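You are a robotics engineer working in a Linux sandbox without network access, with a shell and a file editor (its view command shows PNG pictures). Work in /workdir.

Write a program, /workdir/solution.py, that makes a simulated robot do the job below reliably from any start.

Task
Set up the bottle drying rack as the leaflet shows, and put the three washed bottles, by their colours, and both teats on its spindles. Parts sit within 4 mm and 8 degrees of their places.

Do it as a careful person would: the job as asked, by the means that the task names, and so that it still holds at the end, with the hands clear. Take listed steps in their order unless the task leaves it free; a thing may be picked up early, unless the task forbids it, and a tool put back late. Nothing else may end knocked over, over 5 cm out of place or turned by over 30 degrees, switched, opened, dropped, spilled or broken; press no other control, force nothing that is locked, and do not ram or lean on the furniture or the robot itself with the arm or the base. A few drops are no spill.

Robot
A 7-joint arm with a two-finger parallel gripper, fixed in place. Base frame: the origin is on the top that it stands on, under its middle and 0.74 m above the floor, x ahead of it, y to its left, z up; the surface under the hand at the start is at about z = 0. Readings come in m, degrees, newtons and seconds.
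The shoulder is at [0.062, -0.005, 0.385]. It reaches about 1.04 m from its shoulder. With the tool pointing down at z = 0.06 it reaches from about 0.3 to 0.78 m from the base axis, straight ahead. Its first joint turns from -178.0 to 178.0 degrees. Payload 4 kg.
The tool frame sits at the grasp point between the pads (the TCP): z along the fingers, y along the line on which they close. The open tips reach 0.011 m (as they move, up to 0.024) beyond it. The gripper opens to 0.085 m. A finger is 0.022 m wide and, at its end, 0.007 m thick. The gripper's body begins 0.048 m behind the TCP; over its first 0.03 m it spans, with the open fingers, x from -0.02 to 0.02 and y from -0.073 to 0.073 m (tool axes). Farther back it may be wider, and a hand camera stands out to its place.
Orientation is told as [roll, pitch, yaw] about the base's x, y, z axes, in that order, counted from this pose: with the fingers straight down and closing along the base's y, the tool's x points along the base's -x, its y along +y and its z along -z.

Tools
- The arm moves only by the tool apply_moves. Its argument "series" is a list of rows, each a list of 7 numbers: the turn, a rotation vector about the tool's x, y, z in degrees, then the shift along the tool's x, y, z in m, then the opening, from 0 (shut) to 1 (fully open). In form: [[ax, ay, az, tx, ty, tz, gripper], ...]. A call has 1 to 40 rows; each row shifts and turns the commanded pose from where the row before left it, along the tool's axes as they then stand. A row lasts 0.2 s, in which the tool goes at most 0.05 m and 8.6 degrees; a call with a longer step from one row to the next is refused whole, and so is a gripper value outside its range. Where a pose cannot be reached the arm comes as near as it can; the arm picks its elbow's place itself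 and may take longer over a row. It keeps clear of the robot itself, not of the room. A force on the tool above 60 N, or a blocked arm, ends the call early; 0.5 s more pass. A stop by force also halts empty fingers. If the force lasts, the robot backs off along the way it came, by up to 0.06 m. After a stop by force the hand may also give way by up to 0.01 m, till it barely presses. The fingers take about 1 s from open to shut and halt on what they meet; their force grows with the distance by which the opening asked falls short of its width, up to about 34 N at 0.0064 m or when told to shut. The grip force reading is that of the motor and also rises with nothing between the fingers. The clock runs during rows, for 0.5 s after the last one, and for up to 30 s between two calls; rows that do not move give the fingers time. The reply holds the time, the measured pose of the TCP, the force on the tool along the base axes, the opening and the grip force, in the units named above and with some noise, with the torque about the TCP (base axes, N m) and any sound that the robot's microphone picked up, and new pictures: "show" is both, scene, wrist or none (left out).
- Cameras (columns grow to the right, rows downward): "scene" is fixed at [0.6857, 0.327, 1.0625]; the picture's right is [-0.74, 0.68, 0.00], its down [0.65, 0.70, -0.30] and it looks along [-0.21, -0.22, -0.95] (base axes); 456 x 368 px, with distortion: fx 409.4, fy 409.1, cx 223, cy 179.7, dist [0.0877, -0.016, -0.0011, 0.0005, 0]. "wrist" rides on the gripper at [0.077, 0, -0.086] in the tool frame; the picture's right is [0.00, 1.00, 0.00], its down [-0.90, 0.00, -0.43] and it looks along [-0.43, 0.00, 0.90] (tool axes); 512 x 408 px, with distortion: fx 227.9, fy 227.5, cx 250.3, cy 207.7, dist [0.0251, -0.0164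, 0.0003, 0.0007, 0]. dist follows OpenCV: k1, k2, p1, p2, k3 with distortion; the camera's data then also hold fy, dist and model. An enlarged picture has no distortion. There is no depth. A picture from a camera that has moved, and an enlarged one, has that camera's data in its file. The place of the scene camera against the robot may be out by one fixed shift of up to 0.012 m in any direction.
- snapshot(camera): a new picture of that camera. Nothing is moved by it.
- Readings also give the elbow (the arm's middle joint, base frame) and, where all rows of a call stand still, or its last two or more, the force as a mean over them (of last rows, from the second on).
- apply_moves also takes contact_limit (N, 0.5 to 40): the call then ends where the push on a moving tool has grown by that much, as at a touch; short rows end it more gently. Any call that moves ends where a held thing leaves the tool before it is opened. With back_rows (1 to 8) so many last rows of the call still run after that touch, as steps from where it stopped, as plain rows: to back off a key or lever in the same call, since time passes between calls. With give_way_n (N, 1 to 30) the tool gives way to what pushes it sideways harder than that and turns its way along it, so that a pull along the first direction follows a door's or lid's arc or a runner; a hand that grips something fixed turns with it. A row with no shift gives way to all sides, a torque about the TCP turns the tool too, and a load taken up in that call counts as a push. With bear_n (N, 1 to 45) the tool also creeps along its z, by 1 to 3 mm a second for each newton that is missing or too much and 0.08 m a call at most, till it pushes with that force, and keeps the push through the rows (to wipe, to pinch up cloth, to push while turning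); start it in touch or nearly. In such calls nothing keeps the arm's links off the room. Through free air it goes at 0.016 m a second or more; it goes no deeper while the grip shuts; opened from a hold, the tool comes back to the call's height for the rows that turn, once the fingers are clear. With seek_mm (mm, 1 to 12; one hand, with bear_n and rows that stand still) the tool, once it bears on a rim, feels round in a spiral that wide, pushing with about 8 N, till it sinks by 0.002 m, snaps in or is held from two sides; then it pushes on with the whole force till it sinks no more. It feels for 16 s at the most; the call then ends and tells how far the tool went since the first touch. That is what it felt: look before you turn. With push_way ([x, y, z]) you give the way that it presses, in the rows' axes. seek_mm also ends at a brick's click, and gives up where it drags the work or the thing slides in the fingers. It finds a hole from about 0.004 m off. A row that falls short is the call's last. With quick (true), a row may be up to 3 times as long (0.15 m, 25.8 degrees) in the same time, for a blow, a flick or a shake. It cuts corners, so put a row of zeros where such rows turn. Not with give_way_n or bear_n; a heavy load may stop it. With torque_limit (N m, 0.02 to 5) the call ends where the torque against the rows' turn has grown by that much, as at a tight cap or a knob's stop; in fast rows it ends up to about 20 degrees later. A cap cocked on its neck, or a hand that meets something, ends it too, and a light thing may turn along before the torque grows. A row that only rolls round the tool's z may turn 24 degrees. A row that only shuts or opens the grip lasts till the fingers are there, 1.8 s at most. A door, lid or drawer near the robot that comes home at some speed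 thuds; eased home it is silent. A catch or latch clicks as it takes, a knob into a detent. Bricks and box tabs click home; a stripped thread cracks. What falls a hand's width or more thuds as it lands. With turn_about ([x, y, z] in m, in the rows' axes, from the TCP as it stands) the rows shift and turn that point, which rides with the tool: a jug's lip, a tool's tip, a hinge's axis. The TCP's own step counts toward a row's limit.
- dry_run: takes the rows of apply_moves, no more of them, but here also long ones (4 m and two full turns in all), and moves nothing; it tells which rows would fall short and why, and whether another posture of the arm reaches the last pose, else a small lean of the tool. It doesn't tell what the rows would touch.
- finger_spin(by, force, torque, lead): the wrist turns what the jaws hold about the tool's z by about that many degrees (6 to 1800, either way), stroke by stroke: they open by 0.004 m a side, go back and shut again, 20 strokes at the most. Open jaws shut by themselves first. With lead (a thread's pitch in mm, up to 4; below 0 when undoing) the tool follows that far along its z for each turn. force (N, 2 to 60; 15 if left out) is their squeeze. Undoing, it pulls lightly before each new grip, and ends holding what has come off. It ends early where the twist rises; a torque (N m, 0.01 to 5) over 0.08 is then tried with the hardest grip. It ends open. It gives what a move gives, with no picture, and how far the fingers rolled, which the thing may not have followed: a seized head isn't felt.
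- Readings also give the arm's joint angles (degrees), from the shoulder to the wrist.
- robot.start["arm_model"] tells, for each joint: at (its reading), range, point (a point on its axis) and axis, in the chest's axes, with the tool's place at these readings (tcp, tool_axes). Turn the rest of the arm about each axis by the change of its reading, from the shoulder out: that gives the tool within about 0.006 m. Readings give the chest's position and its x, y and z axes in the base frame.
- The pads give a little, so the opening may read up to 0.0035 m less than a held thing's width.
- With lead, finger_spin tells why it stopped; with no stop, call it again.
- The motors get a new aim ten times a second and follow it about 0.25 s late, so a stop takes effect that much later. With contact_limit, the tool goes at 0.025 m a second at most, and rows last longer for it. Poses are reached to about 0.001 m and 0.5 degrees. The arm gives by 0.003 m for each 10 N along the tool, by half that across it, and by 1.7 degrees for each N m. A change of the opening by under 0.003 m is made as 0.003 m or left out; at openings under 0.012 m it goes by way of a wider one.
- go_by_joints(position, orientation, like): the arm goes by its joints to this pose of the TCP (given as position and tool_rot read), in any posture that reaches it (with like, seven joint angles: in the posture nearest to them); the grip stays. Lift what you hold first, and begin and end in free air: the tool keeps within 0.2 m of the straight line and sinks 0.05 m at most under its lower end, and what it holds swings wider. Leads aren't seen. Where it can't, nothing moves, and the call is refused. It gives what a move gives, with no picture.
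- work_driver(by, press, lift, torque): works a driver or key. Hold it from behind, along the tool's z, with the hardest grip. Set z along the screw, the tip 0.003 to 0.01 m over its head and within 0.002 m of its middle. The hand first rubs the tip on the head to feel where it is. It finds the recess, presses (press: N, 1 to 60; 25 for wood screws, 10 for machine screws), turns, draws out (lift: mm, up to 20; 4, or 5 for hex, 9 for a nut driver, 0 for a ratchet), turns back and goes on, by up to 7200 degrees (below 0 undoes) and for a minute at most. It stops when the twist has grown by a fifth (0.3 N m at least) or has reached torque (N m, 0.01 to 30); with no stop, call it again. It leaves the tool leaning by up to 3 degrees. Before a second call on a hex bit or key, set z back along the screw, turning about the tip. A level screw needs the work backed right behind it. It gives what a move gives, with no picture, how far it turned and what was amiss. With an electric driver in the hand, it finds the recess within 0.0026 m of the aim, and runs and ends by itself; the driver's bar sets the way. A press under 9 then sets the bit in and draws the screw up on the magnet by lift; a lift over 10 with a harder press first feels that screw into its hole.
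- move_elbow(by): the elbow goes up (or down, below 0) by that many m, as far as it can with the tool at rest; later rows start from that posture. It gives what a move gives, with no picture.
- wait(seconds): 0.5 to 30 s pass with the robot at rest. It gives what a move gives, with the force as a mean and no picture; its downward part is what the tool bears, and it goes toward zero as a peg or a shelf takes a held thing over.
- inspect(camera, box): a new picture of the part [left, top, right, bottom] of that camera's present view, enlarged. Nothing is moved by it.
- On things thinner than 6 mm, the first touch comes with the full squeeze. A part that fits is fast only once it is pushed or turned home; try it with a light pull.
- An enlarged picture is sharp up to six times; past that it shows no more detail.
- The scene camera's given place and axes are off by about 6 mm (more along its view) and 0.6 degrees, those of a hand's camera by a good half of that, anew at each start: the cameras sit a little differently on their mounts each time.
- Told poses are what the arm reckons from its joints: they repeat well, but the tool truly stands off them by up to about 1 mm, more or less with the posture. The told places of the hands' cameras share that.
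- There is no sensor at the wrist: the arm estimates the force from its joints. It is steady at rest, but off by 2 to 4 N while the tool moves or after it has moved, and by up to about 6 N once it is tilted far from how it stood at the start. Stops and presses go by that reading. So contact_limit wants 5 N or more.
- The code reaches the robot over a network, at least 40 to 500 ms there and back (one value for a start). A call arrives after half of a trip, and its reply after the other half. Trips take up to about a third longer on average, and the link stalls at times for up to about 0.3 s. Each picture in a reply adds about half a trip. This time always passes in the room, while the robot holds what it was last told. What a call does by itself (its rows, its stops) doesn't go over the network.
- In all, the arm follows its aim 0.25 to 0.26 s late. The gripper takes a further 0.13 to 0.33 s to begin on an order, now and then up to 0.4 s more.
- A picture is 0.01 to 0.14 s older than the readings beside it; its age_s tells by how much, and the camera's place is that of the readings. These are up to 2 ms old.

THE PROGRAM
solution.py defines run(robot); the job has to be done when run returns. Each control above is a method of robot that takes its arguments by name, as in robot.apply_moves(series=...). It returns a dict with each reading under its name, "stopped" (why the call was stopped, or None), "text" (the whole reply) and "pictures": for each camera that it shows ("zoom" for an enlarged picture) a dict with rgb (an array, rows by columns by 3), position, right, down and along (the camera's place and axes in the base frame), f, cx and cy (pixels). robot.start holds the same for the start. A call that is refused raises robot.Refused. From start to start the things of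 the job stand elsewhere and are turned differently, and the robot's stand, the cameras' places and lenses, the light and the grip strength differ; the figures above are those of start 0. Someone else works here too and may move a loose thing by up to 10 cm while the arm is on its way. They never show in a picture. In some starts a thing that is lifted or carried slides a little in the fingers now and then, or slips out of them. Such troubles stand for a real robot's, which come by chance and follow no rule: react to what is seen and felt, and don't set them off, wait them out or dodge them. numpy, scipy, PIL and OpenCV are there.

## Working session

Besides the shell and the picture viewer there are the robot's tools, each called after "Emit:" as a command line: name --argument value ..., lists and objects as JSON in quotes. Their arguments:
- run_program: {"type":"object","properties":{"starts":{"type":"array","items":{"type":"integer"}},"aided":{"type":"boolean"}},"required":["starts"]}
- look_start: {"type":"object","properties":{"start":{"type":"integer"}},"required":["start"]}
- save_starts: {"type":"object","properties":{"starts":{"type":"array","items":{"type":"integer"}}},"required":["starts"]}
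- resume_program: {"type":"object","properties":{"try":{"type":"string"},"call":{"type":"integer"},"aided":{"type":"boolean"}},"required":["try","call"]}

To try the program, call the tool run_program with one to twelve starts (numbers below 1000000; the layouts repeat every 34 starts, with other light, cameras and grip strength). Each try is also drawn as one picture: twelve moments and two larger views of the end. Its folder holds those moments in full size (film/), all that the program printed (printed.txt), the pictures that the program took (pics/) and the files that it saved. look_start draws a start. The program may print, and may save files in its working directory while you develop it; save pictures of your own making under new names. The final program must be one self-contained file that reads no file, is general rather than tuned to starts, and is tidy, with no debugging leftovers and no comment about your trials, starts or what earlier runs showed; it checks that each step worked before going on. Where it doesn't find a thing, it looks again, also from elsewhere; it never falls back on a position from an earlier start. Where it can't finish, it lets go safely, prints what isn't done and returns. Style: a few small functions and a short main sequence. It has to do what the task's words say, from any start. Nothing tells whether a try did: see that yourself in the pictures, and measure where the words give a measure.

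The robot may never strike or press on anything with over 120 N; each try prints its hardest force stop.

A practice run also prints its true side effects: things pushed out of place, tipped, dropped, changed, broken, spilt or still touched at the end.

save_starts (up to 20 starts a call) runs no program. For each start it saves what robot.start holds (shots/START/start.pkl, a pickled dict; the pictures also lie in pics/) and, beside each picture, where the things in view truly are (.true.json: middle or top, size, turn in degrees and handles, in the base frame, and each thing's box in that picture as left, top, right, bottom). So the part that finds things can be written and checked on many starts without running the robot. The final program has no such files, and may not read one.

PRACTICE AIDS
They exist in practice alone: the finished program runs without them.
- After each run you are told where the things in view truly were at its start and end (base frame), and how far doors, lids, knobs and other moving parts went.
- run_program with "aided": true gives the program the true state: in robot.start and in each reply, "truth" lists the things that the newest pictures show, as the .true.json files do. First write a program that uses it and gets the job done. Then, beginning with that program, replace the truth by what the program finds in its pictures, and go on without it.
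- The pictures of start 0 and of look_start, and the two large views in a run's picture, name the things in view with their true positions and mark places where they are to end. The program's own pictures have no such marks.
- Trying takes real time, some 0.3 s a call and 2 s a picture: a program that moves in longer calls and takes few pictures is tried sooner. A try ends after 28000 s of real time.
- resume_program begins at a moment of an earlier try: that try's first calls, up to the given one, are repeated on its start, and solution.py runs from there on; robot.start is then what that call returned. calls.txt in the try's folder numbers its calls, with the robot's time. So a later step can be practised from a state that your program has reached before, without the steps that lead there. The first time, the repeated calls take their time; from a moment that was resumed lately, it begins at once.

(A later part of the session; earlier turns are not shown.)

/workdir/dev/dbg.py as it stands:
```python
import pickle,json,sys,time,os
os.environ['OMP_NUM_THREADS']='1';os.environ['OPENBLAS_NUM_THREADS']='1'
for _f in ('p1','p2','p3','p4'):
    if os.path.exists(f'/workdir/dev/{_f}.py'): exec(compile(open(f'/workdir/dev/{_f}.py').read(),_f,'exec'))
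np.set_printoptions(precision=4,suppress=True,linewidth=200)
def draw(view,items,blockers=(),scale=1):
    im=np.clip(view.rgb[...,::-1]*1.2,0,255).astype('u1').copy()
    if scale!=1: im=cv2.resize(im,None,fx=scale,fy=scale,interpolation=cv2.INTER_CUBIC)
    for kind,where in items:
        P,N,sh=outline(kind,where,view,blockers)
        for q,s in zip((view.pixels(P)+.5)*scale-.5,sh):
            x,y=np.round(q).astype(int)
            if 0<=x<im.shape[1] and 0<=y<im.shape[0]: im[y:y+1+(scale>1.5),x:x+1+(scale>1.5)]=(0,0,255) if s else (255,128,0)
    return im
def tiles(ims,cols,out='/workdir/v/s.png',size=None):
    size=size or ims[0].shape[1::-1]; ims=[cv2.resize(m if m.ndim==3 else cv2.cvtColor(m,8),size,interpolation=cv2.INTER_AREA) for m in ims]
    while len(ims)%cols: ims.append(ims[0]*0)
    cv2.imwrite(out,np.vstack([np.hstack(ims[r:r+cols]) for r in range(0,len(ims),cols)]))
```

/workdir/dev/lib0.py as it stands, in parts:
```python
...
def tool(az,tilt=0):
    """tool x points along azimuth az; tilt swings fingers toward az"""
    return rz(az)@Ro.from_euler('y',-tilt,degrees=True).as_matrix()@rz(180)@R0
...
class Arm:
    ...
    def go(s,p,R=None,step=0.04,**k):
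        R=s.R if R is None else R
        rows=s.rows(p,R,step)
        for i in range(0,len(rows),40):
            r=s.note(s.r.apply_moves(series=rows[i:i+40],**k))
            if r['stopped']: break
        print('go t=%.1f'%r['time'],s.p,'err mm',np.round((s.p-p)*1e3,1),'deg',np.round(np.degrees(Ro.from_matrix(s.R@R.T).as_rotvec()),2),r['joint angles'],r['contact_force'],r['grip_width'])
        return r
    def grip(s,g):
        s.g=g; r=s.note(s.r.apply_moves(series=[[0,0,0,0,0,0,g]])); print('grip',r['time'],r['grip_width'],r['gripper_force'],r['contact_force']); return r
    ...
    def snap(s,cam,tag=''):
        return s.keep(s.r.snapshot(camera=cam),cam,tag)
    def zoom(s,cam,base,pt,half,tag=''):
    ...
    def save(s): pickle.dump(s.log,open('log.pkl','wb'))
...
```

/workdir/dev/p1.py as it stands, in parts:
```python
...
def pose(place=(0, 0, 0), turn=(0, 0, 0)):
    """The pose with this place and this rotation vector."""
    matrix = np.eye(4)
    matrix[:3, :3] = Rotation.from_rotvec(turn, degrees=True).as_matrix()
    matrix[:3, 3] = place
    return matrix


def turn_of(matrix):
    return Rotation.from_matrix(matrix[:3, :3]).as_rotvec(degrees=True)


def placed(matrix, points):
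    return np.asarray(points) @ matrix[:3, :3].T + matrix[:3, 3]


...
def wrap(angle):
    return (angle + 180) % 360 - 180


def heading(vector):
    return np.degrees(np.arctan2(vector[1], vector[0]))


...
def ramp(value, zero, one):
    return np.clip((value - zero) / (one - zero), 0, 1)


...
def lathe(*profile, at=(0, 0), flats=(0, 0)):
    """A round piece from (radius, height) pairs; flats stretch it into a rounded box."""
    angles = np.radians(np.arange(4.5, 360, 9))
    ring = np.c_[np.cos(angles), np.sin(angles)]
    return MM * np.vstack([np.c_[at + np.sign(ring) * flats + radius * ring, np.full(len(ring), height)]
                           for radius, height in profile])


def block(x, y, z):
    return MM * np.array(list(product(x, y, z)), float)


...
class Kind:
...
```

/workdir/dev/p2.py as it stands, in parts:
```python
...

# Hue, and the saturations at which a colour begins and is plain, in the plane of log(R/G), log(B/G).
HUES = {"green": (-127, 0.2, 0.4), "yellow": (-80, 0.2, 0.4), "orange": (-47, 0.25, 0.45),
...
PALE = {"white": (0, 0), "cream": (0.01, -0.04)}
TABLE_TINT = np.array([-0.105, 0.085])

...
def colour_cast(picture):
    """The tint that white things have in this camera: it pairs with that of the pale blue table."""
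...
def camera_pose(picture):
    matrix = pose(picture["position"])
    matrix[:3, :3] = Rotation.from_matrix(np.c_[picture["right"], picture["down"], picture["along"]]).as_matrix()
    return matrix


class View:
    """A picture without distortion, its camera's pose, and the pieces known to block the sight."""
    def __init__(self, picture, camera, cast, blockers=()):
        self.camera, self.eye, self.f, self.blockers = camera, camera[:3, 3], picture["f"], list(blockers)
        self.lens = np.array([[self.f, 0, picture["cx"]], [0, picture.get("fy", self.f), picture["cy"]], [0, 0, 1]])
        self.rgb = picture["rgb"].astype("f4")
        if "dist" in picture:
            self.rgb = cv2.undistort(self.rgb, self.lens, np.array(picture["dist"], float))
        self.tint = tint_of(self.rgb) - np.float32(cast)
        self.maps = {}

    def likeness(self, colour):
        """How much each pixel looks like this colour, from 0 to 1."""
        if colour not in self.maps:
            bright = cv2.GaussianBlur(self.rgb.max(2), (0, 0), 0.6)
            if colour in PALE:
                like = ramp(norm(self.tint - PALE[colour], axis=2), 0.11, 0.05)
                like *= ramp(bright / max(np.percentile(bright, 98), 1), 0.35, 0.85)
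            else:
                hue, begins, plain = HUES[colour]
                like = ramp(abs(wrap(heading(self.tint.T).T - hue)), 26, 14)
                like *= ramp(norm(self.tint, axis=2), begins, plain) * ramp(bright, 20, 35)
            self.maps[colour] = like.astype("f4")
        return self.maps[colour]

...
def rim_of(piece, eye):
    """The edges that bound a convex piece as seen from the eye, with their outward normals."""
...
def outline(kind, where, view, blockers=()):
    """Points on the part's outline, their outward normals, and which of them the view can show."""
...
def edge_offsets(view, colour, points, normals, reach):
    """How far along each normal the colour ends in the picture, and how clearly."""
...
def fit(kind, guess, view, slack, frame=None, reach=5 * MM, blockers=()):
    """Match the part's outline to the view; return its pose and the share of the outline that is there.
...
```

View /workdir/v/s.png

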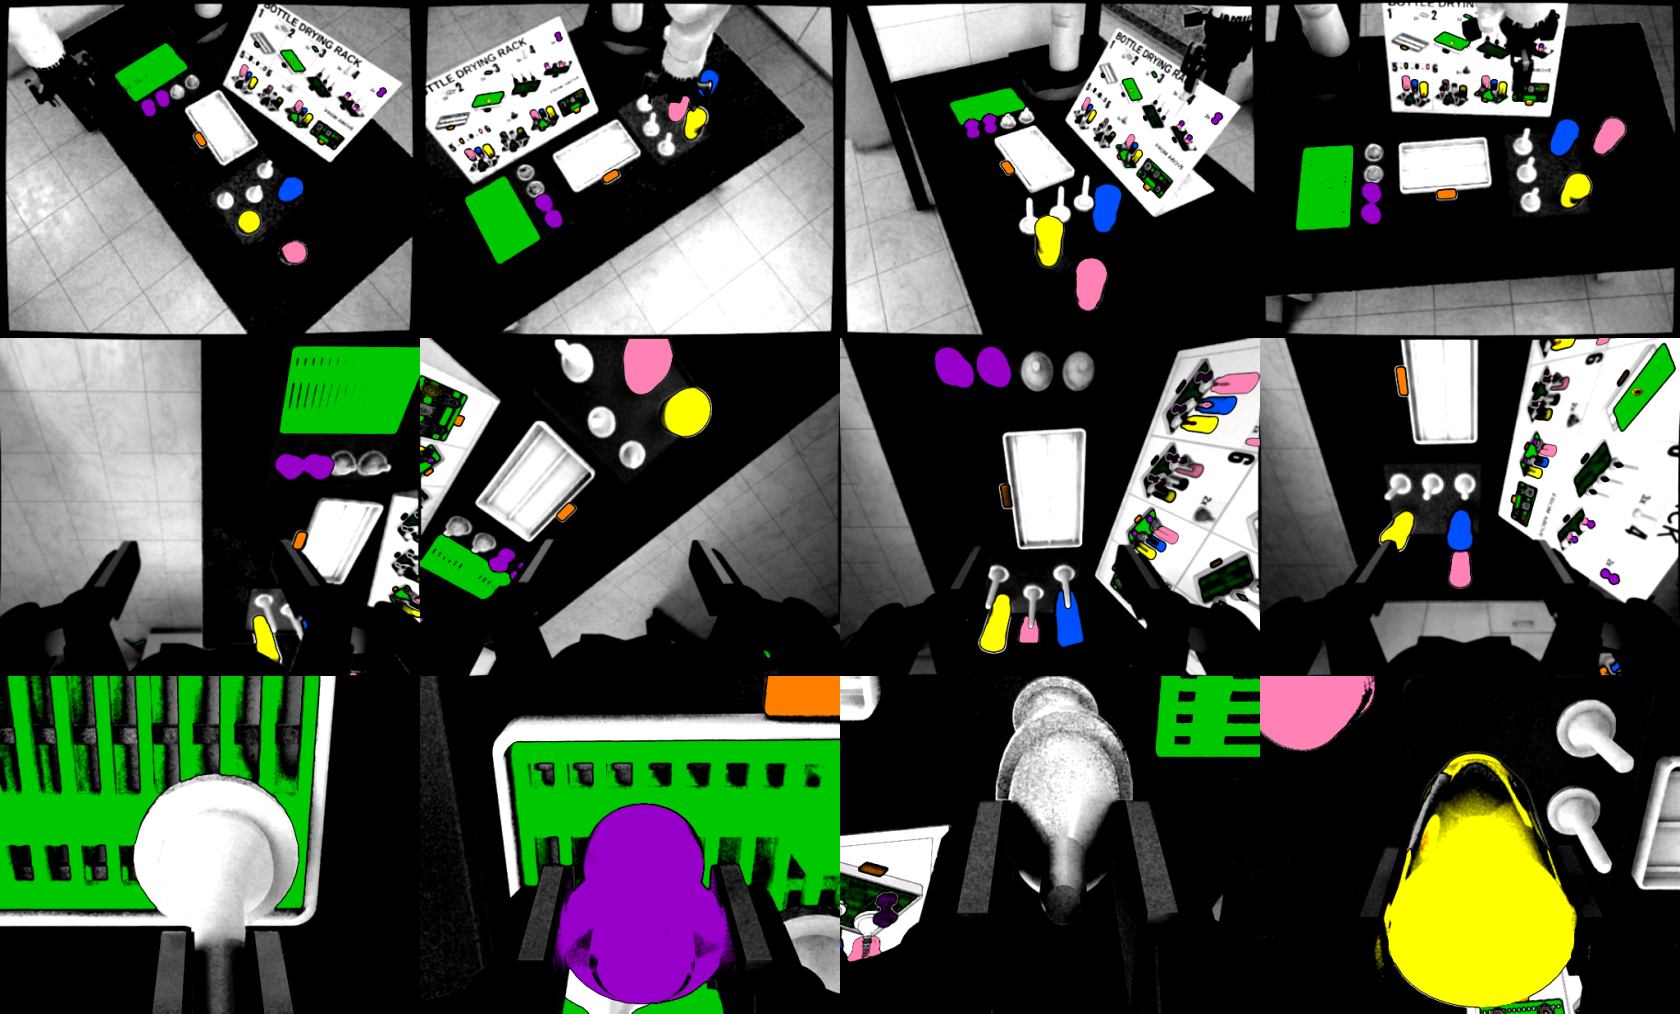

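```bash
cd /workdir; python3 - <<'EOF'
s=open('dev/p2.py').read()
a=s.index('# Hue, and the'); b=s.index('TABLE_TINT')
s=s[:a]+'''# A tint is the pair log(R/G), log(B/G). A colour has a hue in that plane, and the strengths at which
# it begins and at which it is plain; a pale colour has a tint.
HUES = {"green": (-127, 0.05, 0.5), "yellow": (-80, 0.07, 0.35), "orange": (-50, 0.1, 0.4),
        "pink": (22, 0.03, 0.2), "purple": (60, 0.05, 0.35), "blue": (132, 0.14, 0.28)}
PALE = {"white": (0, 0), "cream": (0.02, -0.06)}
'''+s[b:]
a=s.index('            bright = cv2'); b=s.index('            self.maps[colour] = like')
s=s[:a]+'''            if colour in PALE:
                like = ramp(norm(self.tint - PALE[colour], axis=2), 0.11, 0.05) * ramp(self.bright, 0.3, 0.85)
            else:
                hue, begins, plain = HUES[colour]
                like = ramp(abs(wrap(heading(self.tint.T).T - hue)), 28, 16)
                like *= ramp(norm(self.tint, axis=2) * self.bright, begins, plain)
'''+s[b:]
s=s.replace('''        self.maps = {}
''','''        self.bright = cv2.GaussianBlur(self.rgb.max(2), (0, 0), 0.6)
        self.bright /= max(np.percentile(self.bright, 98), 1)
        self.maps = {}
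''')
open('dev/p2.py','w').write(s)
EOF
cat > dev/t2.py <<'EOF'
exec(open('/workdir/dev/dbg.py').read())
A=pickle.load(open('runs/005_start4/log.pkl','rb')); B=pickle.load(open('runs/007_start4/log.pkl','rb')); C=pickle.load(open('runs/006_start4/log.pkl','rb'))
cast=colour_cast(B[3]['pic'])
def V(e,fix=np.eye(4)): return View(e['pic'],camera_pose(e['pic'])@fix,cast)
G0=pose((.089,-.26,.004),(0,0,90)); G1=pose((.405,-.2475,.013))
loose=(.005,.005,.005,1,1,2)
ims=[]
obs=[]
for e,G in [(A[7],G0),(A[8],G0),(B[2],G1),(B[3],G1),(B[4],G1),(B[10],G1)]:
    v=V(e); t=time.time()
    best=max((fit(GRATE,pose((dx,dy,dz))@G,v,loose,reach=.004) for dx in(-.004,0,.004) for dy in (-.004,0,.004) for dz in (0,.005)),key=lambda r:r[1])
    W,s=fit(GRATE,best[0],v,loose,reach=.002)
    print(e['tag'],e['pic']['f'],'%.2f'%s,(W[:3,3]-G[:3,3])*1e3,turn_of(W@inv(G)),(time.time()-t)/19); ims.append(draw(v,[(GRATE,W)])); obs.append((v.camera,inv(v.camera)@W,G))
pickle.dump(obs,open('/tmp/obs.pkl','wb'))
tiles(ims,3,size=(512,410))
EOF
python3 dev/t2.py
```

```text
grate 227.9 0.75 [-2.126  -2.5966 -5.2729] [-0.0774 -1.1219 -0.0939] 0.10722417580453973
grate 497.1 0.74 [-1.8639 -2.9052 -5.3097] [-0.0435 -0.3258 -0.0512] 0.10604189571581389
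seated 587.7 0.82 [-0.4823  2.3395 -4.9476] [-0.4289 -0.1323  0.0725] 0.10001488735801295
tall0 227.9 0.63 [-0.41    1.5066 -3.2469] [0.6965 0.3186 0.1124] 0.13738983555843956
tall0 779.6 0.67 [-0.5538  1.651  -3.6594] [-0.54   -0.6224 -0.0687] 0.09825416615134791
purple0 631.2 0.32 [-0.5187  5.2473 -3.8312] [ 1.2875 -0.1655 -0.0339] 0.09791340326008044
```

View /workdir/v/s.png

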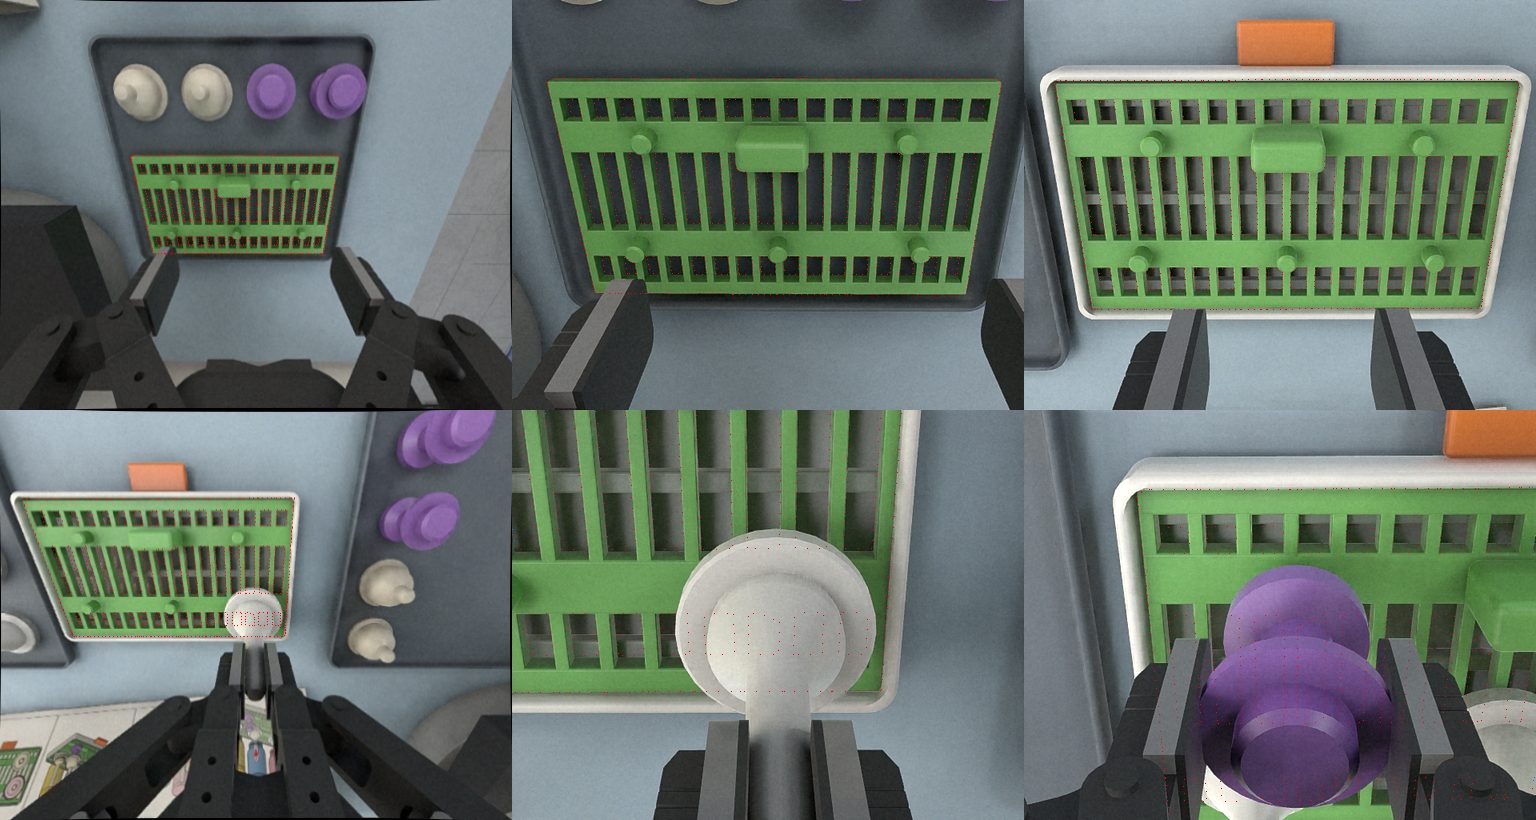

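```bash
cd /workdir; cat > dev/x4.py <<'EOF'
def shot(a,pt,az,d,half,tag,tilt=0,off=10):
    R=tool(az,tilt); p=np.array(pt)-R@np.array([0.077-d*np.tan(np.radians(off)),0,-0.086+d])
    z=max(a.p[2],p[2],0.17); a.go([*a.p[:2],z]); a.go([*p[:2],z],R); a.go(p,R); a.go(p,R)
    a.zoom('wrist',None,pt,half,tag)
def run(robot):
    a=Arm(robot)
    a.go([0.407,-0.28,0.3],tool(180))
    a.go([0.407,-0.28,0.3],tool(-90))
    a.snap('wrist','cast')
    B=[0.407,-0.248,0.015]; G=[0.089,-0.26,0.012]
    for az,d,h in ((-150,.26,.13),(-90,.22,.095),(0,.28,.13)): shot(a,B,az,d,h,'base')
    for az,d,h in ((0,.22,.09),(-45,.26,.12),(-90,.27,.12),(-170,.22,.09)): shot(a,G,az,d,h,'grate',off=12)
    a.zoom('wrist',None,G,0.05,'grate'); a.zoom('wrist',None,np.array(G)+[0,0.07,0],0.04,'grate')
    for az,tilt,off in ((-90,0,20),(0,-20,15),(0,-35,20)):
        shot(a,[0.205,-0.346,0.028],az,.15,.035,'short',tilt,off); shot(a,[0.205,-0.236,0.025],az,.15,.035,'teat',tilt,off)
    for az,tilt,off in ((-90,0,15),(-90,-25,15)):
        shot(a,[0.584,-0.336,0.045],az,.19,.06,'tall',tilt,off); shot(a,[0.677,-0.336,0.06],az,.2,.07,'bottle',tilt,off)
    # light grips on the teat
    a.go([0.5,-0.33,0.2],tool(-45)); a.g=0.55; a.go([0.205,-0.236,0.15],tool(0)); a.go([0.205,-0.236,0.05]); a.go([0.205,-0.236,0.032],step=0.01); a.go([0.205,-0.236,0.032])
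    for w in (0.036,0.033,0.030,0.027):
        a.grip(w/0.085); a.go(a.p+[0,0,0.02]); a.zoom('wrist',None,a.p+[0,0,-0.015],0.03,'squeeze'); a.go([0.205,-0.236,0.032]); a.grip(0.55)
    a.save()
EOF
cat dev/lib0.py dev/x4.py > solution.py
```

```text
(no output)
```

Emit:
run_program --starts '[4]'

```text
start 4: the program ran to its end; ended at 124 s after 115 calls; force stops 0; side effects: none; picture: runs/008_start4/film.png
truly, at the start (base frame, m): white drip base middle [0.407, -0.258, 0.013], turned 0.0 degrees; green rack grate middle [0.089, -0.26, 0.022], turned 90.0 degrees; tall white spindle middle [0.584, -0.336, 0.051], turned 0.0 degrees; tall white spindle middle [0.584, -0.26, 0.051], turned 0.0 degrees; tall white spindle middle [0.584, -0.184, 0.051], turned 0.0 degrees; short purple spindle middle [0.205, -0.346, 0.028], turned 0.0 degrees; short purple spindle middle [0.205, -0.292, 0.028], turned 0.0 degrees; washed pink bottle middle [0.775, -0.376, 0.054], turned 114.0 degrees; washed blue bottle middle [0.677, -0.184, 0.058], turned 0.0 degrees; washed yellow bottle middle [0.677, -0.336, 0.058], turned 0.0 degrees; washed silicone teat middle [0.205, -0.236, 0.025], turned 0.0 degrees; washed silicone teat middle [0.205, -0.176, 0.025], turned 0.0 degrees; grate tray middle [0.133, -0.26, 0.007], turned 0.0 degrees
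truly, at the end (base frame, m): white drip base middle [0.407, -0.258, 0.013], turned 0.0 degrees; green rack grate middle [0.089, -0.26, 0.022], turned 90.0 degrees; tall white spindle middle [0.584, -0.336, 0.051], turned 0.0 degrees; tall white spindle middle [0.584, -0.26, 0.051], turned 0.0 degrees; tall white spindle middle [0.584, -0.184, 0.051], turned 0.0 degrees; short purple spindle middle [0.205, -0.346, 0.028], turned 0.0 degrees; short purple spindle middle [0.205, -0.292, 0.028], turned 0.0 degrees; washed pink bottle middle [0.775, -0.376, 0.054], turned 114.0 degrees; washed blue bottle middle [0.677, -0.184, 0.058], turned 0.0 degrees; washed yellow bottle middle [0.677, -0.336, 0.058], turned 0.0 degrees; washed silicone teat middle [0.205, -0.235, 0.025], turned 0.0 degrees; washed silicone teat middle [0.205, -0.176, 0.025], turned 0.0 degrees; grate tray middle [0.133, -0.26, 0.007], turned 0.0 degrees; bottle rack leaflet middle [0.465, 0.014, 0.133], turned 7.0 degrees; washed bottle tray middle [0.632, -0.26, 0.007], turned 0.0 degrees
1, 14.1, 110.0, -53.1] [0.0, 0.7, 1.6] 0.0853
go t=94.8 [ 0.6101 -0.3551  0.1731] err mm [-66.9   7.9  -0.1] deg [-0.2  -0.36 -0.17] [-41.7, 84.8, -34.1, 1.1, 14.1, 109.8, -53.3] [0.6, -1.0, 1.5] 0.0853
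go t=97.5 [ 0.4994 -0.3301  0.1999] err mm [-0.6 -0.1 -0.1] deg [-0.28 -0.14 -0.1 ] [-54.5, 48.4, -32.7, 80.4, 28.3, 59.1, -28.9] [1.2, -1.5, 0.6] 0.0853
go t=99.9 [ 0.2051 -0.2361  0.1513] err mm [ 0.1 -0.1  1.3] deg [-0.2  0.   0. ] [-87.4, 32.7, -38.7, 136.0, 50.7, 26.1, 5.8] [0.1, -1.1, -0.7] 0.0473
go t=102.1 [ 0.206  -0.2356  0.0495] err mm [ 1.   0.4 -0.5] deg [ 0.4  0.1 -0.1] [-44.5, 48.1, 18.8, 138.8, 70.1, -14.7, -12.2] [-1.2, -1.8, 1.0] 0.0473
go t=103.2 [ 0.2044 -0.2365  0.0318] err mm [-0.6 -0.5 -0.2] deg [ 0.   0.1 -0. ] [-42.1, 52.4, 22.3, 138.5, 64.9, -19.4, -7.5] [0.5, -1.6, 0.0] 0.0473
go t=104.1 [ 0.2056 -0.2355  0.0321] err mm [0.6 0.5 0.1] deg [-0.  -0.1  0. ] [-41.8, 52.4, 22.3, 138.6, 64.7, -19.4, -7.5] [0.0, -1.2, -0.2] 0.0473
grip 105.3 0.0368 1.2 [0.7, -0.5, -0.1]
go t=106.2 [ 0.2052 -0.2362  0.0521] err mm [-0.3 -0.6 -0.1] deg [0.  0.1 0. ] [-45.1, 47.4, 18.0, 138.9, 70.3, -13.9, -12.3] [-0.8, -1.3, -1.9] 0.0368
go t=107.4 [ 0.2048 -0.2356  0.0318] err mm [-0.2  0.4 -0.2] deg [ 0.1 -0.  -0. ] [-42.2, 52.4, 22.1, 138.6, 64.4, -19.2, -7.1] [-0.7, -2.0, -1.2] 0.0368
grip 108.6 0.0467 0.0 [-0.7, -1.8, -1.0]
grip 109.9 0.0339 3.0 [-0.7, -1.7, -0.3]
go t=110.8 [ 0.205  -0.2359  0.0522] err mm [ 0.1 -0.3  0.1] deg [-0.1 -0.1  0. ] [-45.3, 47.4, 17.9, 139.0, 69.8, -13.8, -11.7] [-1.4, 0.2, -1.4] 0.0336
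go t=111.9 [ 0.2053 -0.2356  0.0321] err mm [0.3 0.4 0.1] deg [ 0.1  0.1 -0. ] [-42.4, 52.2, 21.6, 138.5, 64.3, -18.8, -7.0] [0.7, -1.6, 1.1] 0.0336
grip 113.2 0.0467 0.0 [-0.5, -0.9, 1.2]
grip 114.6 0.0316 4.1 [-0.7, -0.4, 1.2]
go t=115.6 [ 0.2048 -0.2356  0.0516] err mm [ 0.   0.2 -0.6] deg [0. 0. 0.] [-44.8, 47.6, 18.5, 138.9, 71.0, -14.3, -12.9] [0.1, -0.6, -2.7] 0.0316
go t=116.8 [ 0.2047 -0.2363  0.0323] err mm [-0.3 -0.3  0.3] deg [ 0.  -0.  -0.1] [-42.0, 52.3, 22.3, 138.5, 65.2, -19.3, -7.8] [1.1, -0.3, -1.2] 0.0316
grip 118.2 0.0473 0.1 [1.2, -0.3, -1.0]
grip 120.4 0.0293 8.4 [1.1, -0.3, -0.6]
go t=121.2 [ 0.2047 -0.2364  0.0527] err mm [ 0.1 -0.4  0.3] deg [-0.1  0.   0. ] [-45.4, 47.3, 17.9, 138.9, 71.0, -13.7, -12.7] [-0.4, 0.4, -1.4] 0.0293
go t=122.4 [ 0.2052 -0.2361  0.0319] err mm [ 0.2 -0.1 -0.1] deg [ 0.1 -0.  -0.1] [-42.1, 52.3, 22.0, 138.5, 64.8, -19.0, -7.5] [0.3, 1.0, 1.1] 0.0293
grip 123.8 0.0467 0.0 [0.7, -0.7, 0.3]
```

```bash
cd /workdir; grep -n STOP runs/008_start4/printed.txt | cut -c1-300 | head -4; cat > dev/t3.py <<'EOF'
exec(open('/workdir/dev/dbg.py').read())
L=pickle.load(open('runs/008_start4/log.pkl','rb'))
cast=colour_cast(L[0]['pic'])
def V(e,fix=np.eye(4)): return View(e['pic'],camera_pose(e['pic'])@fix,cast)
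G0=pose((.089,-.26,.004),(0,0,90))
loose=(.005,.005,.005,1,1,2)
obs=[];rows=[]
for e in L:
    if e['tag']!='grate': continue
    v=V(e)
    best=max((fit(GRATE,pose((dx,dy,-.004))@G0,v,loose,reach=.004) for dx in(-.003,.003) for dy in (-.003,.003)),key=lambda r:r[1])
    W,s=fit(GRATE,best[0],v,loose,reach=.002)
    print(e['pic']['f'],'%.2f'%s,(W[:3,3]-G0[:3,3])*1e3,turn_of(W@inv(G0))); obs.append((v.camera,inv(v.camera)@W))
    P,N,sh=outline(GRATE,W,v); P,N=P[sh],N[sh]; o,c=edge_offsets(v,'green',P,N,.0012)
    p=placed(inv(W),P)*1e3; n=N@W[:3,:3]; ok=c>.5; out=[]
    for y in (-60,-52,-41,-25,19,35,52,60):
        m=ok&(abs(p[:,1]-y)<.01)&(abs(n[:,1])>.5)
        if m.sum()>5: out.append('y%d/z%d:%.2f'%(y,np.median(p[m,2]),np.median(o[m])*1e3))
    for name,sel in (('inner',abs(p[:,0])<100),('101',abs(abs(p[:,0])-101)<.01),('105',abs(p[:,0])>104.9)):
      for z in (0,8):
        m=ok&sel&(abs(n[:,0])>.5)&(abs(p[:,2]-z)<.01)
        if m.sum()>5: out.append('%s/z%d:%.2f'%(name,z,np.median(o[m])*1e3))
    m=ok&(abs(p[:,0])<100)&(abs(n[:,0])>.5)
    print('   ',*out,'scale',np.polyfit(p[m,0],o[m]*1e3*np.sign(n[m,0]),1)[0]*100)
def res(x):
    G=pose([x[6],x[7],.004],(0,0,x[8])); fix=pose(x[:3],x[3:6]); C=block((-105,105),(-60,60),(8,))
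    return np.concatenate([(placed(c@fix@m,C)-placed(G,C)).ravel() for c,m in obs[:4]])*1e3
r=least_squares(res,[0,0,0,0,0,0,.089,-.26,90]); print(r.x,r.fun.reshape(4,4,3).mean(1),np.std(r.fun))
np.save('/tmp/fix4.npy',pose(r.x[:3],r.x[3:6]))
fix=pose(r.x[:3],r.x[3:6]); ims=[]
K=dict(base=(BASE,(.407,-.248,0)),short=(SHORT,(.205,-.346,.004)),teat=(TEAT,(.205,-.236,.004)),tall=(TALL,(.584,-.336,.004)),bottle=(YELLOW,(.677,-.336,.004)),squeeze=(TEAT,(.205,-.236,.024)))
for e in L:
    if e['tag'] in K:
        k,p=K[e['tag']]; v=V(e,fix); W,s=fit(k,pose(p),v,(.003,.003,.0005,.1,.1,1)); print(e['tag'],'%.2f'%s,(W[:3,3]-p)*1e3,turn_of(W)); ims.append(draw(v,[(k,W)]+([(TAB,W)] if k is BASE else []),scale=2))
tiles(ims[:16],4,size=(490,392))
EOF
python3 dev/t3.py
```

```text
497.3 0.79 [-1.7264 -2.9328 -4.5865] [-0.1268 -0.3465 -0.0978]
    y-60/z8:0.03 y-52/z0:-0.03 y-41/z0:-0.14 y-25/z8:-0.05 y19/z0:-0.46 y35/z8:-0.07 y52/z0:-0.54 y60/z8:-0.05 inner/z0:-0.86 inner/z8:-0.03 101/z0:-0.84 105/z8:-0.04 scale 0.7104859665993606
443.4 0.76 [-2.2365 -0.9894 -4.542 ] [-0.2934 -0.3794 -0.0739]
    y-60/z8:-0.03 y-52/z0:-0.14 y-41/z0:0.03 y-25/z8:0.04 y19/z0:-1.13 y35/z8:-0.04 y52/z0:-0.47 y60/z8:-0.05 inner/z0:-0.87 inner/z8:-0.00 101/z0:-1.11 105/z8:-0.06 scale 0.6014379500308505
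460.7 0.73 [-1.4688  1.0379 -4.4645] [-0.2763 -0.2001 -0.0666]
    y-60/z8:-0.07 y-52/z0:-1.17 y-41/z8:0.01 y-25/z0:-0.25 y19/z0:-0.52 y35/z8:-0.02 y52/z0:-1.16 y60/z8:-0.05 inner/z0:-0.82 inner/z8:-0.00 101/z0:-0.71 105/z8:-0.11 scale 0.4250665865044293
499.6 0.79 [ 2.641   1.5307 -4.6775] [-0.2329  0.1145 -0.0514]
    y-60/z7:-0.01 y-52/z0:-0.61 y-41/z8:0.00 y-25/z0:-0.44 y19/z8:-0.01 y35/z0:-0.12 y52/z0:-0.10 y60/z7:0.03 inner/z0:-0.86 inner/z8:-0.05 101/z0:-0.83 105/z8:-0.05 scale 0.6778190645417089
892.6 0.90 [ 2.6588  1.6532 -4.1975] [ 0.3872 -0.3788 -0.0347]
    y-60/z7:-0.20 y-52/z0:-0.33 y-41/z7:-0.26 y-25/z0:-0.21 y19/z7:-0.03 y35/z0:-0.01 inner/z0:-0.80 inner/z8:-0.11 scale 0.8537272649284182
1152.6 0.88 [  3.4085   3.0273 -11.2566] [ 2.9859 -1.1508 -0.2085]
    y-41/z8:0.56 y-25/z0:-0.46 y19/z8:-0.13 y35/z0:0.63 inner/z0:-0.29 inner/z8:-0.07 101/z0:-0.16 105/z8:-0.44 scale -0.7484406183059092
[-0.0017 -0.0015 -0.0054 -0.3374 -0.2146  0.5384  0.0897 -0.2609 89.3495] [[-0.0731  0.054  -0.0491]
 [ 0.0325 -0.0448  0.0479]
 [ 0.0033 -0.0641  0.1351]
 [ 0.0374  0.0548 -0.1338]] 0.1690878605749778
base 1.00 [1.3621 0.1652 0.7991] [-0.0111 -0.0655 -0.6051]
base 1.00 [1.2612 0.3276 0.5876] [ 0.0167 -0.0695 -0.6431]
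base 1.00 [0.8018 0.117  0.5144] [-0.0008 -0.0178 -0.7035]
short 0.93 [ 0.7731 -0.3863 -0.5572] [ 0.0599 -0.0582  0.0289]
teat 0.92 [ 0.8624 -0.5219  1.0854] [-0.0075 -0.0018  0.0094]
short 1.00 [ 0.266  -0.4172 -0.843 ] [-0.0611  0.0905 -0.13  ]
teat 0.74 [ 0.169  -0.3486  0.2911] [-0.0126 -0.0158 -0.009 ]
short 0.88 [0.7496 0.3333 0.3015] [-0.059   0.0131 -0.0381]
teat 0.70 [-1.5508  0.3531  0.1818] [-0.0062 -0.0153 -0.1698]
tall 0.99 [ 1.1916  0.107  -0.1295] [ 0.1733 -0.0585 -0.066 ]
bottle 0.77 [ 0.9105 -0.2559 -0.1131] [-0.0061 -0.0312 -0.1835]
tall 0.56 [0.5428 2.8435 0.0219] [-0.0046 -0.0073  0.0571]
bottle 0.68 [ 1.483   0.4491 -0.6348] [-0.0121 -0.0589  0.0975]
squeeze 0.66 [0.8989 0.6812 0.6664] [ 0.0089 -0.0149 -0.0424]
squeeze 0.41 [ 0.2439  1.1473 -0.0557] [ 0.0032 -0.0011  0.0419]
squeeze 0.33 [ 0.0865  1.2119 -0.0104] [ 0.0007 -0.0018  0.0045]
squeeze 0.31 [-0.146   0.7391 -0.1322] [-0.0059  0.0024  0.0864]
```

View /workdir/v/s.png

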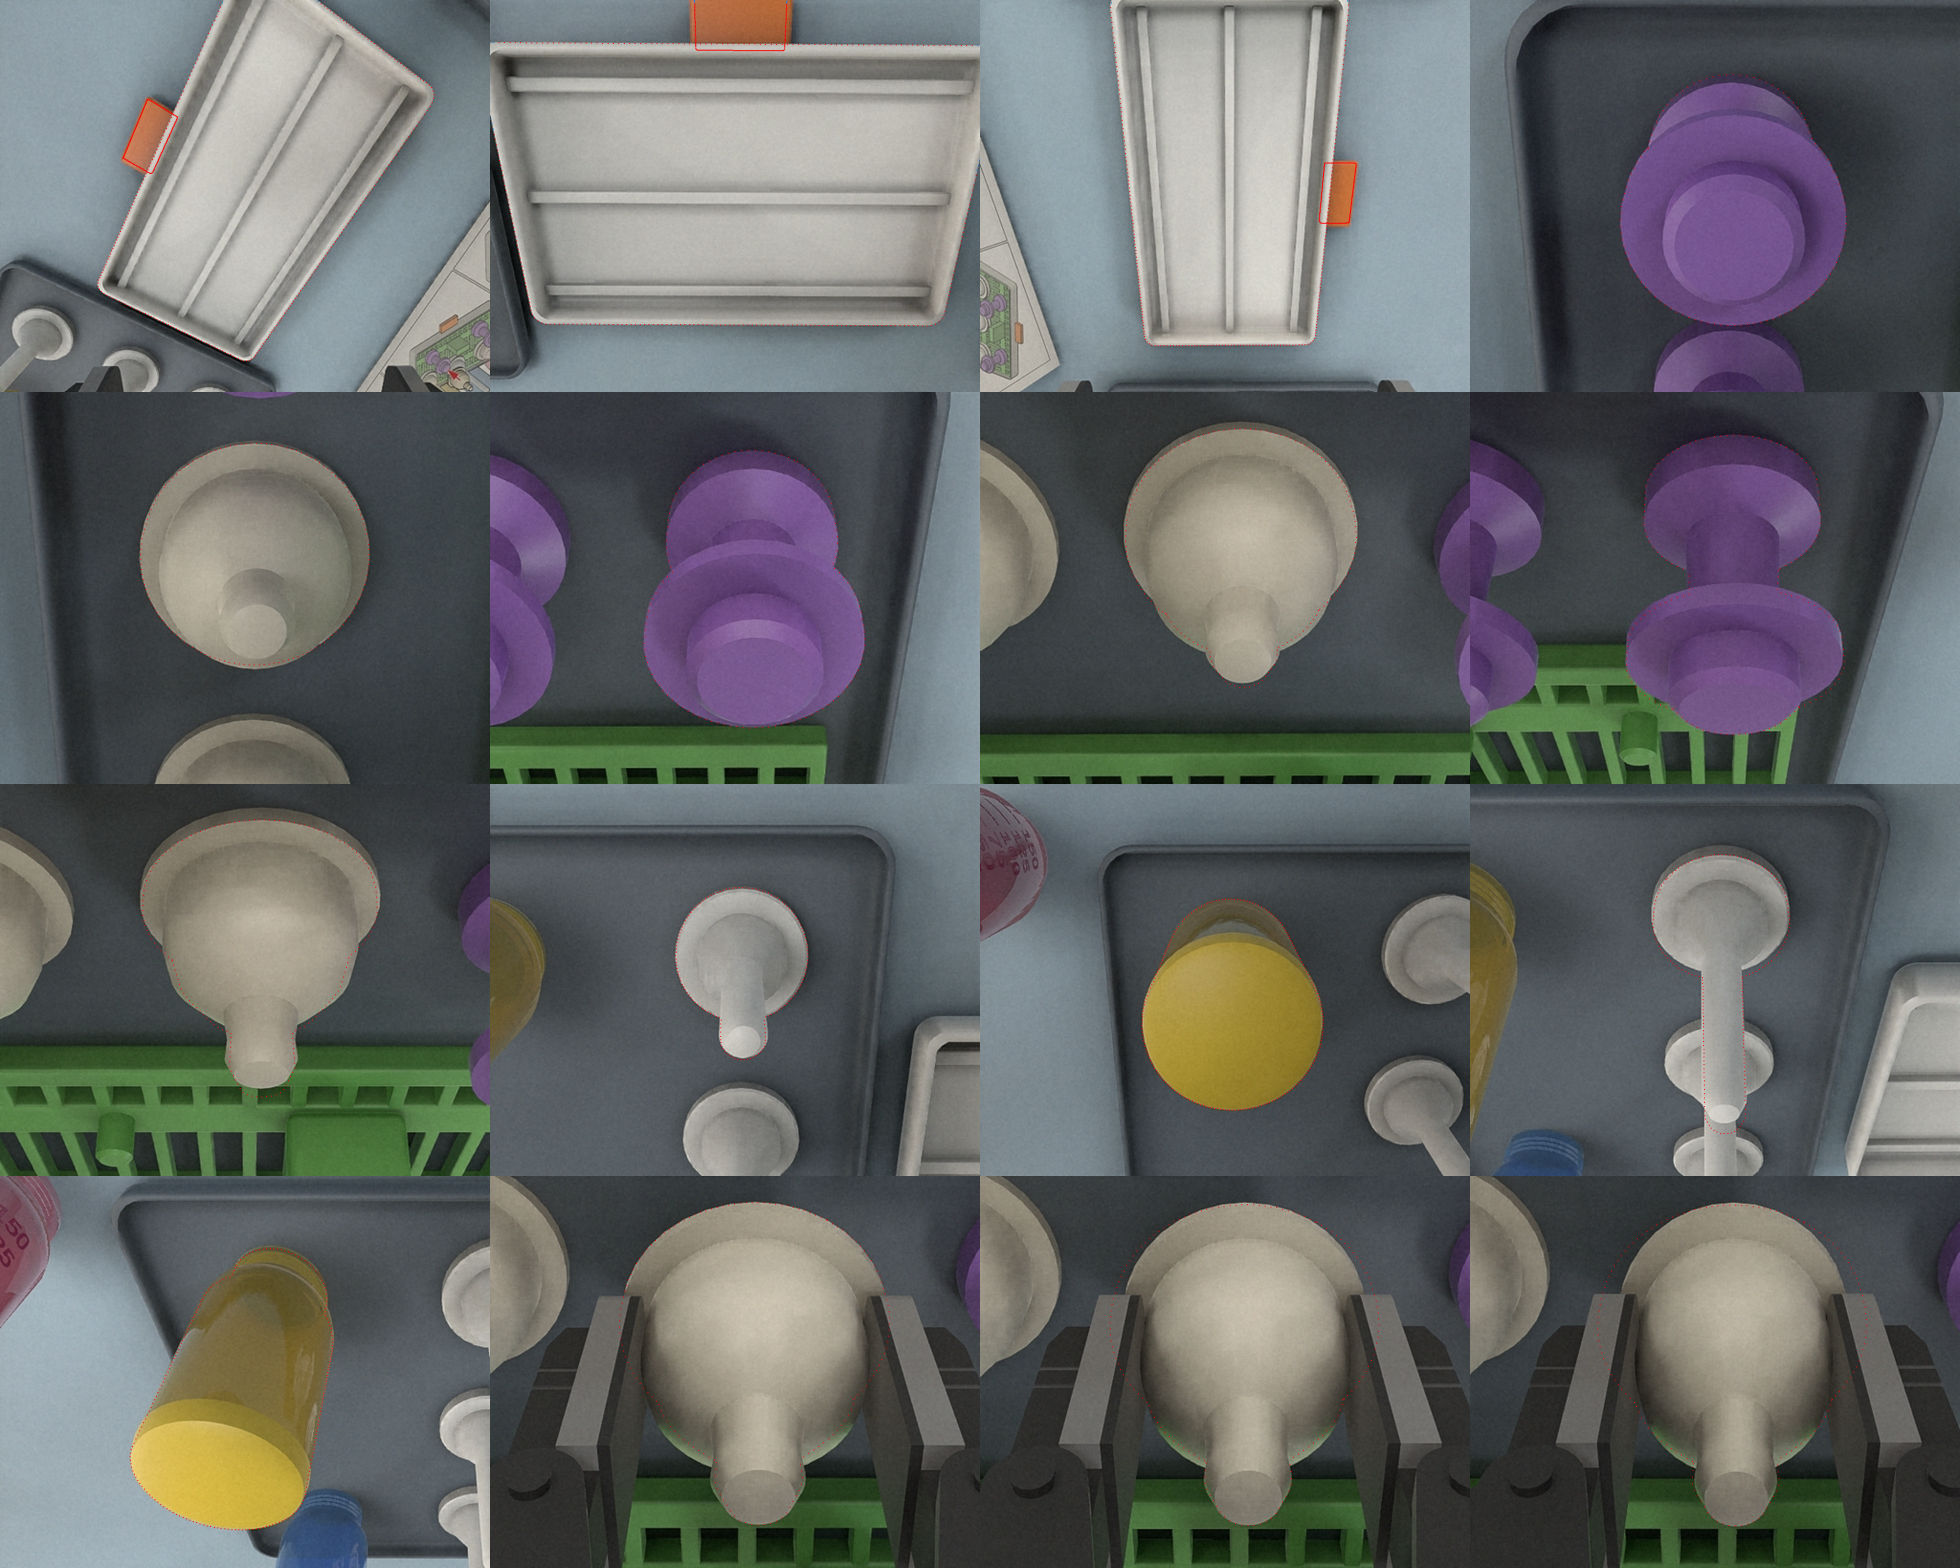

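```bash
cd /workdir; cat > dev/t4.py <<'EOF'
exec(open('/workdir/dev/dbg.py').read())
L=pickle.load(open('runs/008_start4/log.pkl','rb'))
cast=colour_cast(L[0]['pic']); fix=np.load('/tmp/fix4.npy')
def V(e): return View(e['pic'],camera_pose(e['pic'])@fix,cast)
import scipy.optimize as so
def opt(tag,colour,make,x0,p,skip=()):
    vs=[V(e) for e in L if e['tag']==tag]; x=np.array(x0,float); Ws=[pose(p)]*len(vs)
    for it in range(5):
        k=Kind('k',colour,make(x)); Ws=[fit(k,W,v,(.003,.003,.001,.1,.1,.1),reach=.001 if it else .002)[0] for W,v in zip(Ws,vs)]
        tg=[]
        for W,v in zip(Ws,vs):
            P,N,sh=outline(k,W,v); o,c=edge_offsets(v,colour,P,N,.0015); m=sh&(c>.3); tg.append((P+o[:,None]*N)[m])
        def res(y):
            k=Kind('k',colour,make(y[:len(x)])); out=[]
            for i,(W,v,Q) in enumerate(zip(Ws,vs,tg)):
                W=pose(y[len(x)+3*i:][:3]*1e-3)@W
                out.append(np.min([((Q-v.eye)@rim_of(placed(W,pc),v.eye)[2].T).max(1) for pc in k.pieces],0)*1e3)
            return np.r_[np.concatenate(out),(y[:len(x)]-x0)*.5,y[len(x):]*.5]
        r=least_squares(res,np.r_[x,np.zeros(3*len(vs))],loss='cauchy',f_scale=.2,diff_step=None,x_scale=1,method='trf',jac='2-point',max_nfev=15); x=r.x[:len(x)]
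    print(tag,x.round(1),np.median(abs(r.fun)).round(3),[((W[:3,3]-p)*1e3).round(1) for W in Ws])
opt('teat','cream',lambda x:[lathe((x[0],0),(x[0],x[1])),lathe((x[2],3),(x[3],13),(x[4],18),(x[5],23),(x[6],28)),lathe((x[7],27),(x[8],38),(x[9],41))],[23,3,18.5,18,16.5,12.5,6,5.5,6.3,4],np.array((.2055,-.236,.004)))
opt('short','purple',lambda x:[lathe((x[0]-1,0),(x[0],1),(x[0],x[1]),(8.7,12)),lathe((x[2],12),(x[3],32)),lathe((7.7,32),(x[4],x[5]),(x[4],x[6])),lathe((x[7],40),(x[7],46),(x[8],48))],[17,8,8.7,7.7,19,36,40,11.4,9.5],np.array((.2055,-.346,.004)))
opt('bottle','yellow',lambda x:[lathe((x[0],0),(x[0],16)),lathe((x[0],x[1]),(x[2],x[3]),(x[4],x[5]),(x[6],108))],[20,16,26,30,26,106,24],np.array((.678,-.336,.004)))
e=[e for e in L if e['tag']=='tall'][1]; v=V(e); print(v.rgb[58:84:2,262].astype(int).T, v.likeness('white')[58:84:2,262].round(2))
EOF
python3 dev/t4.py
```

```text
teat [23.9  0.2 18.7 18.5 16.6 10.5  4.5  6.9  5.5  0.7] 0.055 [array([ 0.3,  0.9, -1.3]), array([-2.1, -0.4, -1.5]), array([-3.5,  0.3, -0.4])]
short [17.   8.1  9.1  7.9 19.  35.1 39.1 11.5  9.6] 0.025 [array([ 0.3, -0.5,  0.5]), array([ 0.2, -0.5,  0.4]), array([0.3, 0.3, 0.3])]
bottle [ 21.4  16.   26.2  21.   26.3 104.   20.2] 0.112 [array([ 0.1,  0.9, -0.5]), array([1.3, 2.5, 0. ])]
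[[ 49  47  39  65  69  71  68  70 104 120 119 138 134]
 [ 52  52  43  65  65  68  68  70 104 119 118 137 132]
 [ 54  55  43  65  67  67  65  69 101 116 114 130 127]] [0.   0.   0.   0.2  0.28 0.3  0.27 0.29 0.68 0.9  0.9  1.   1.  ]
```

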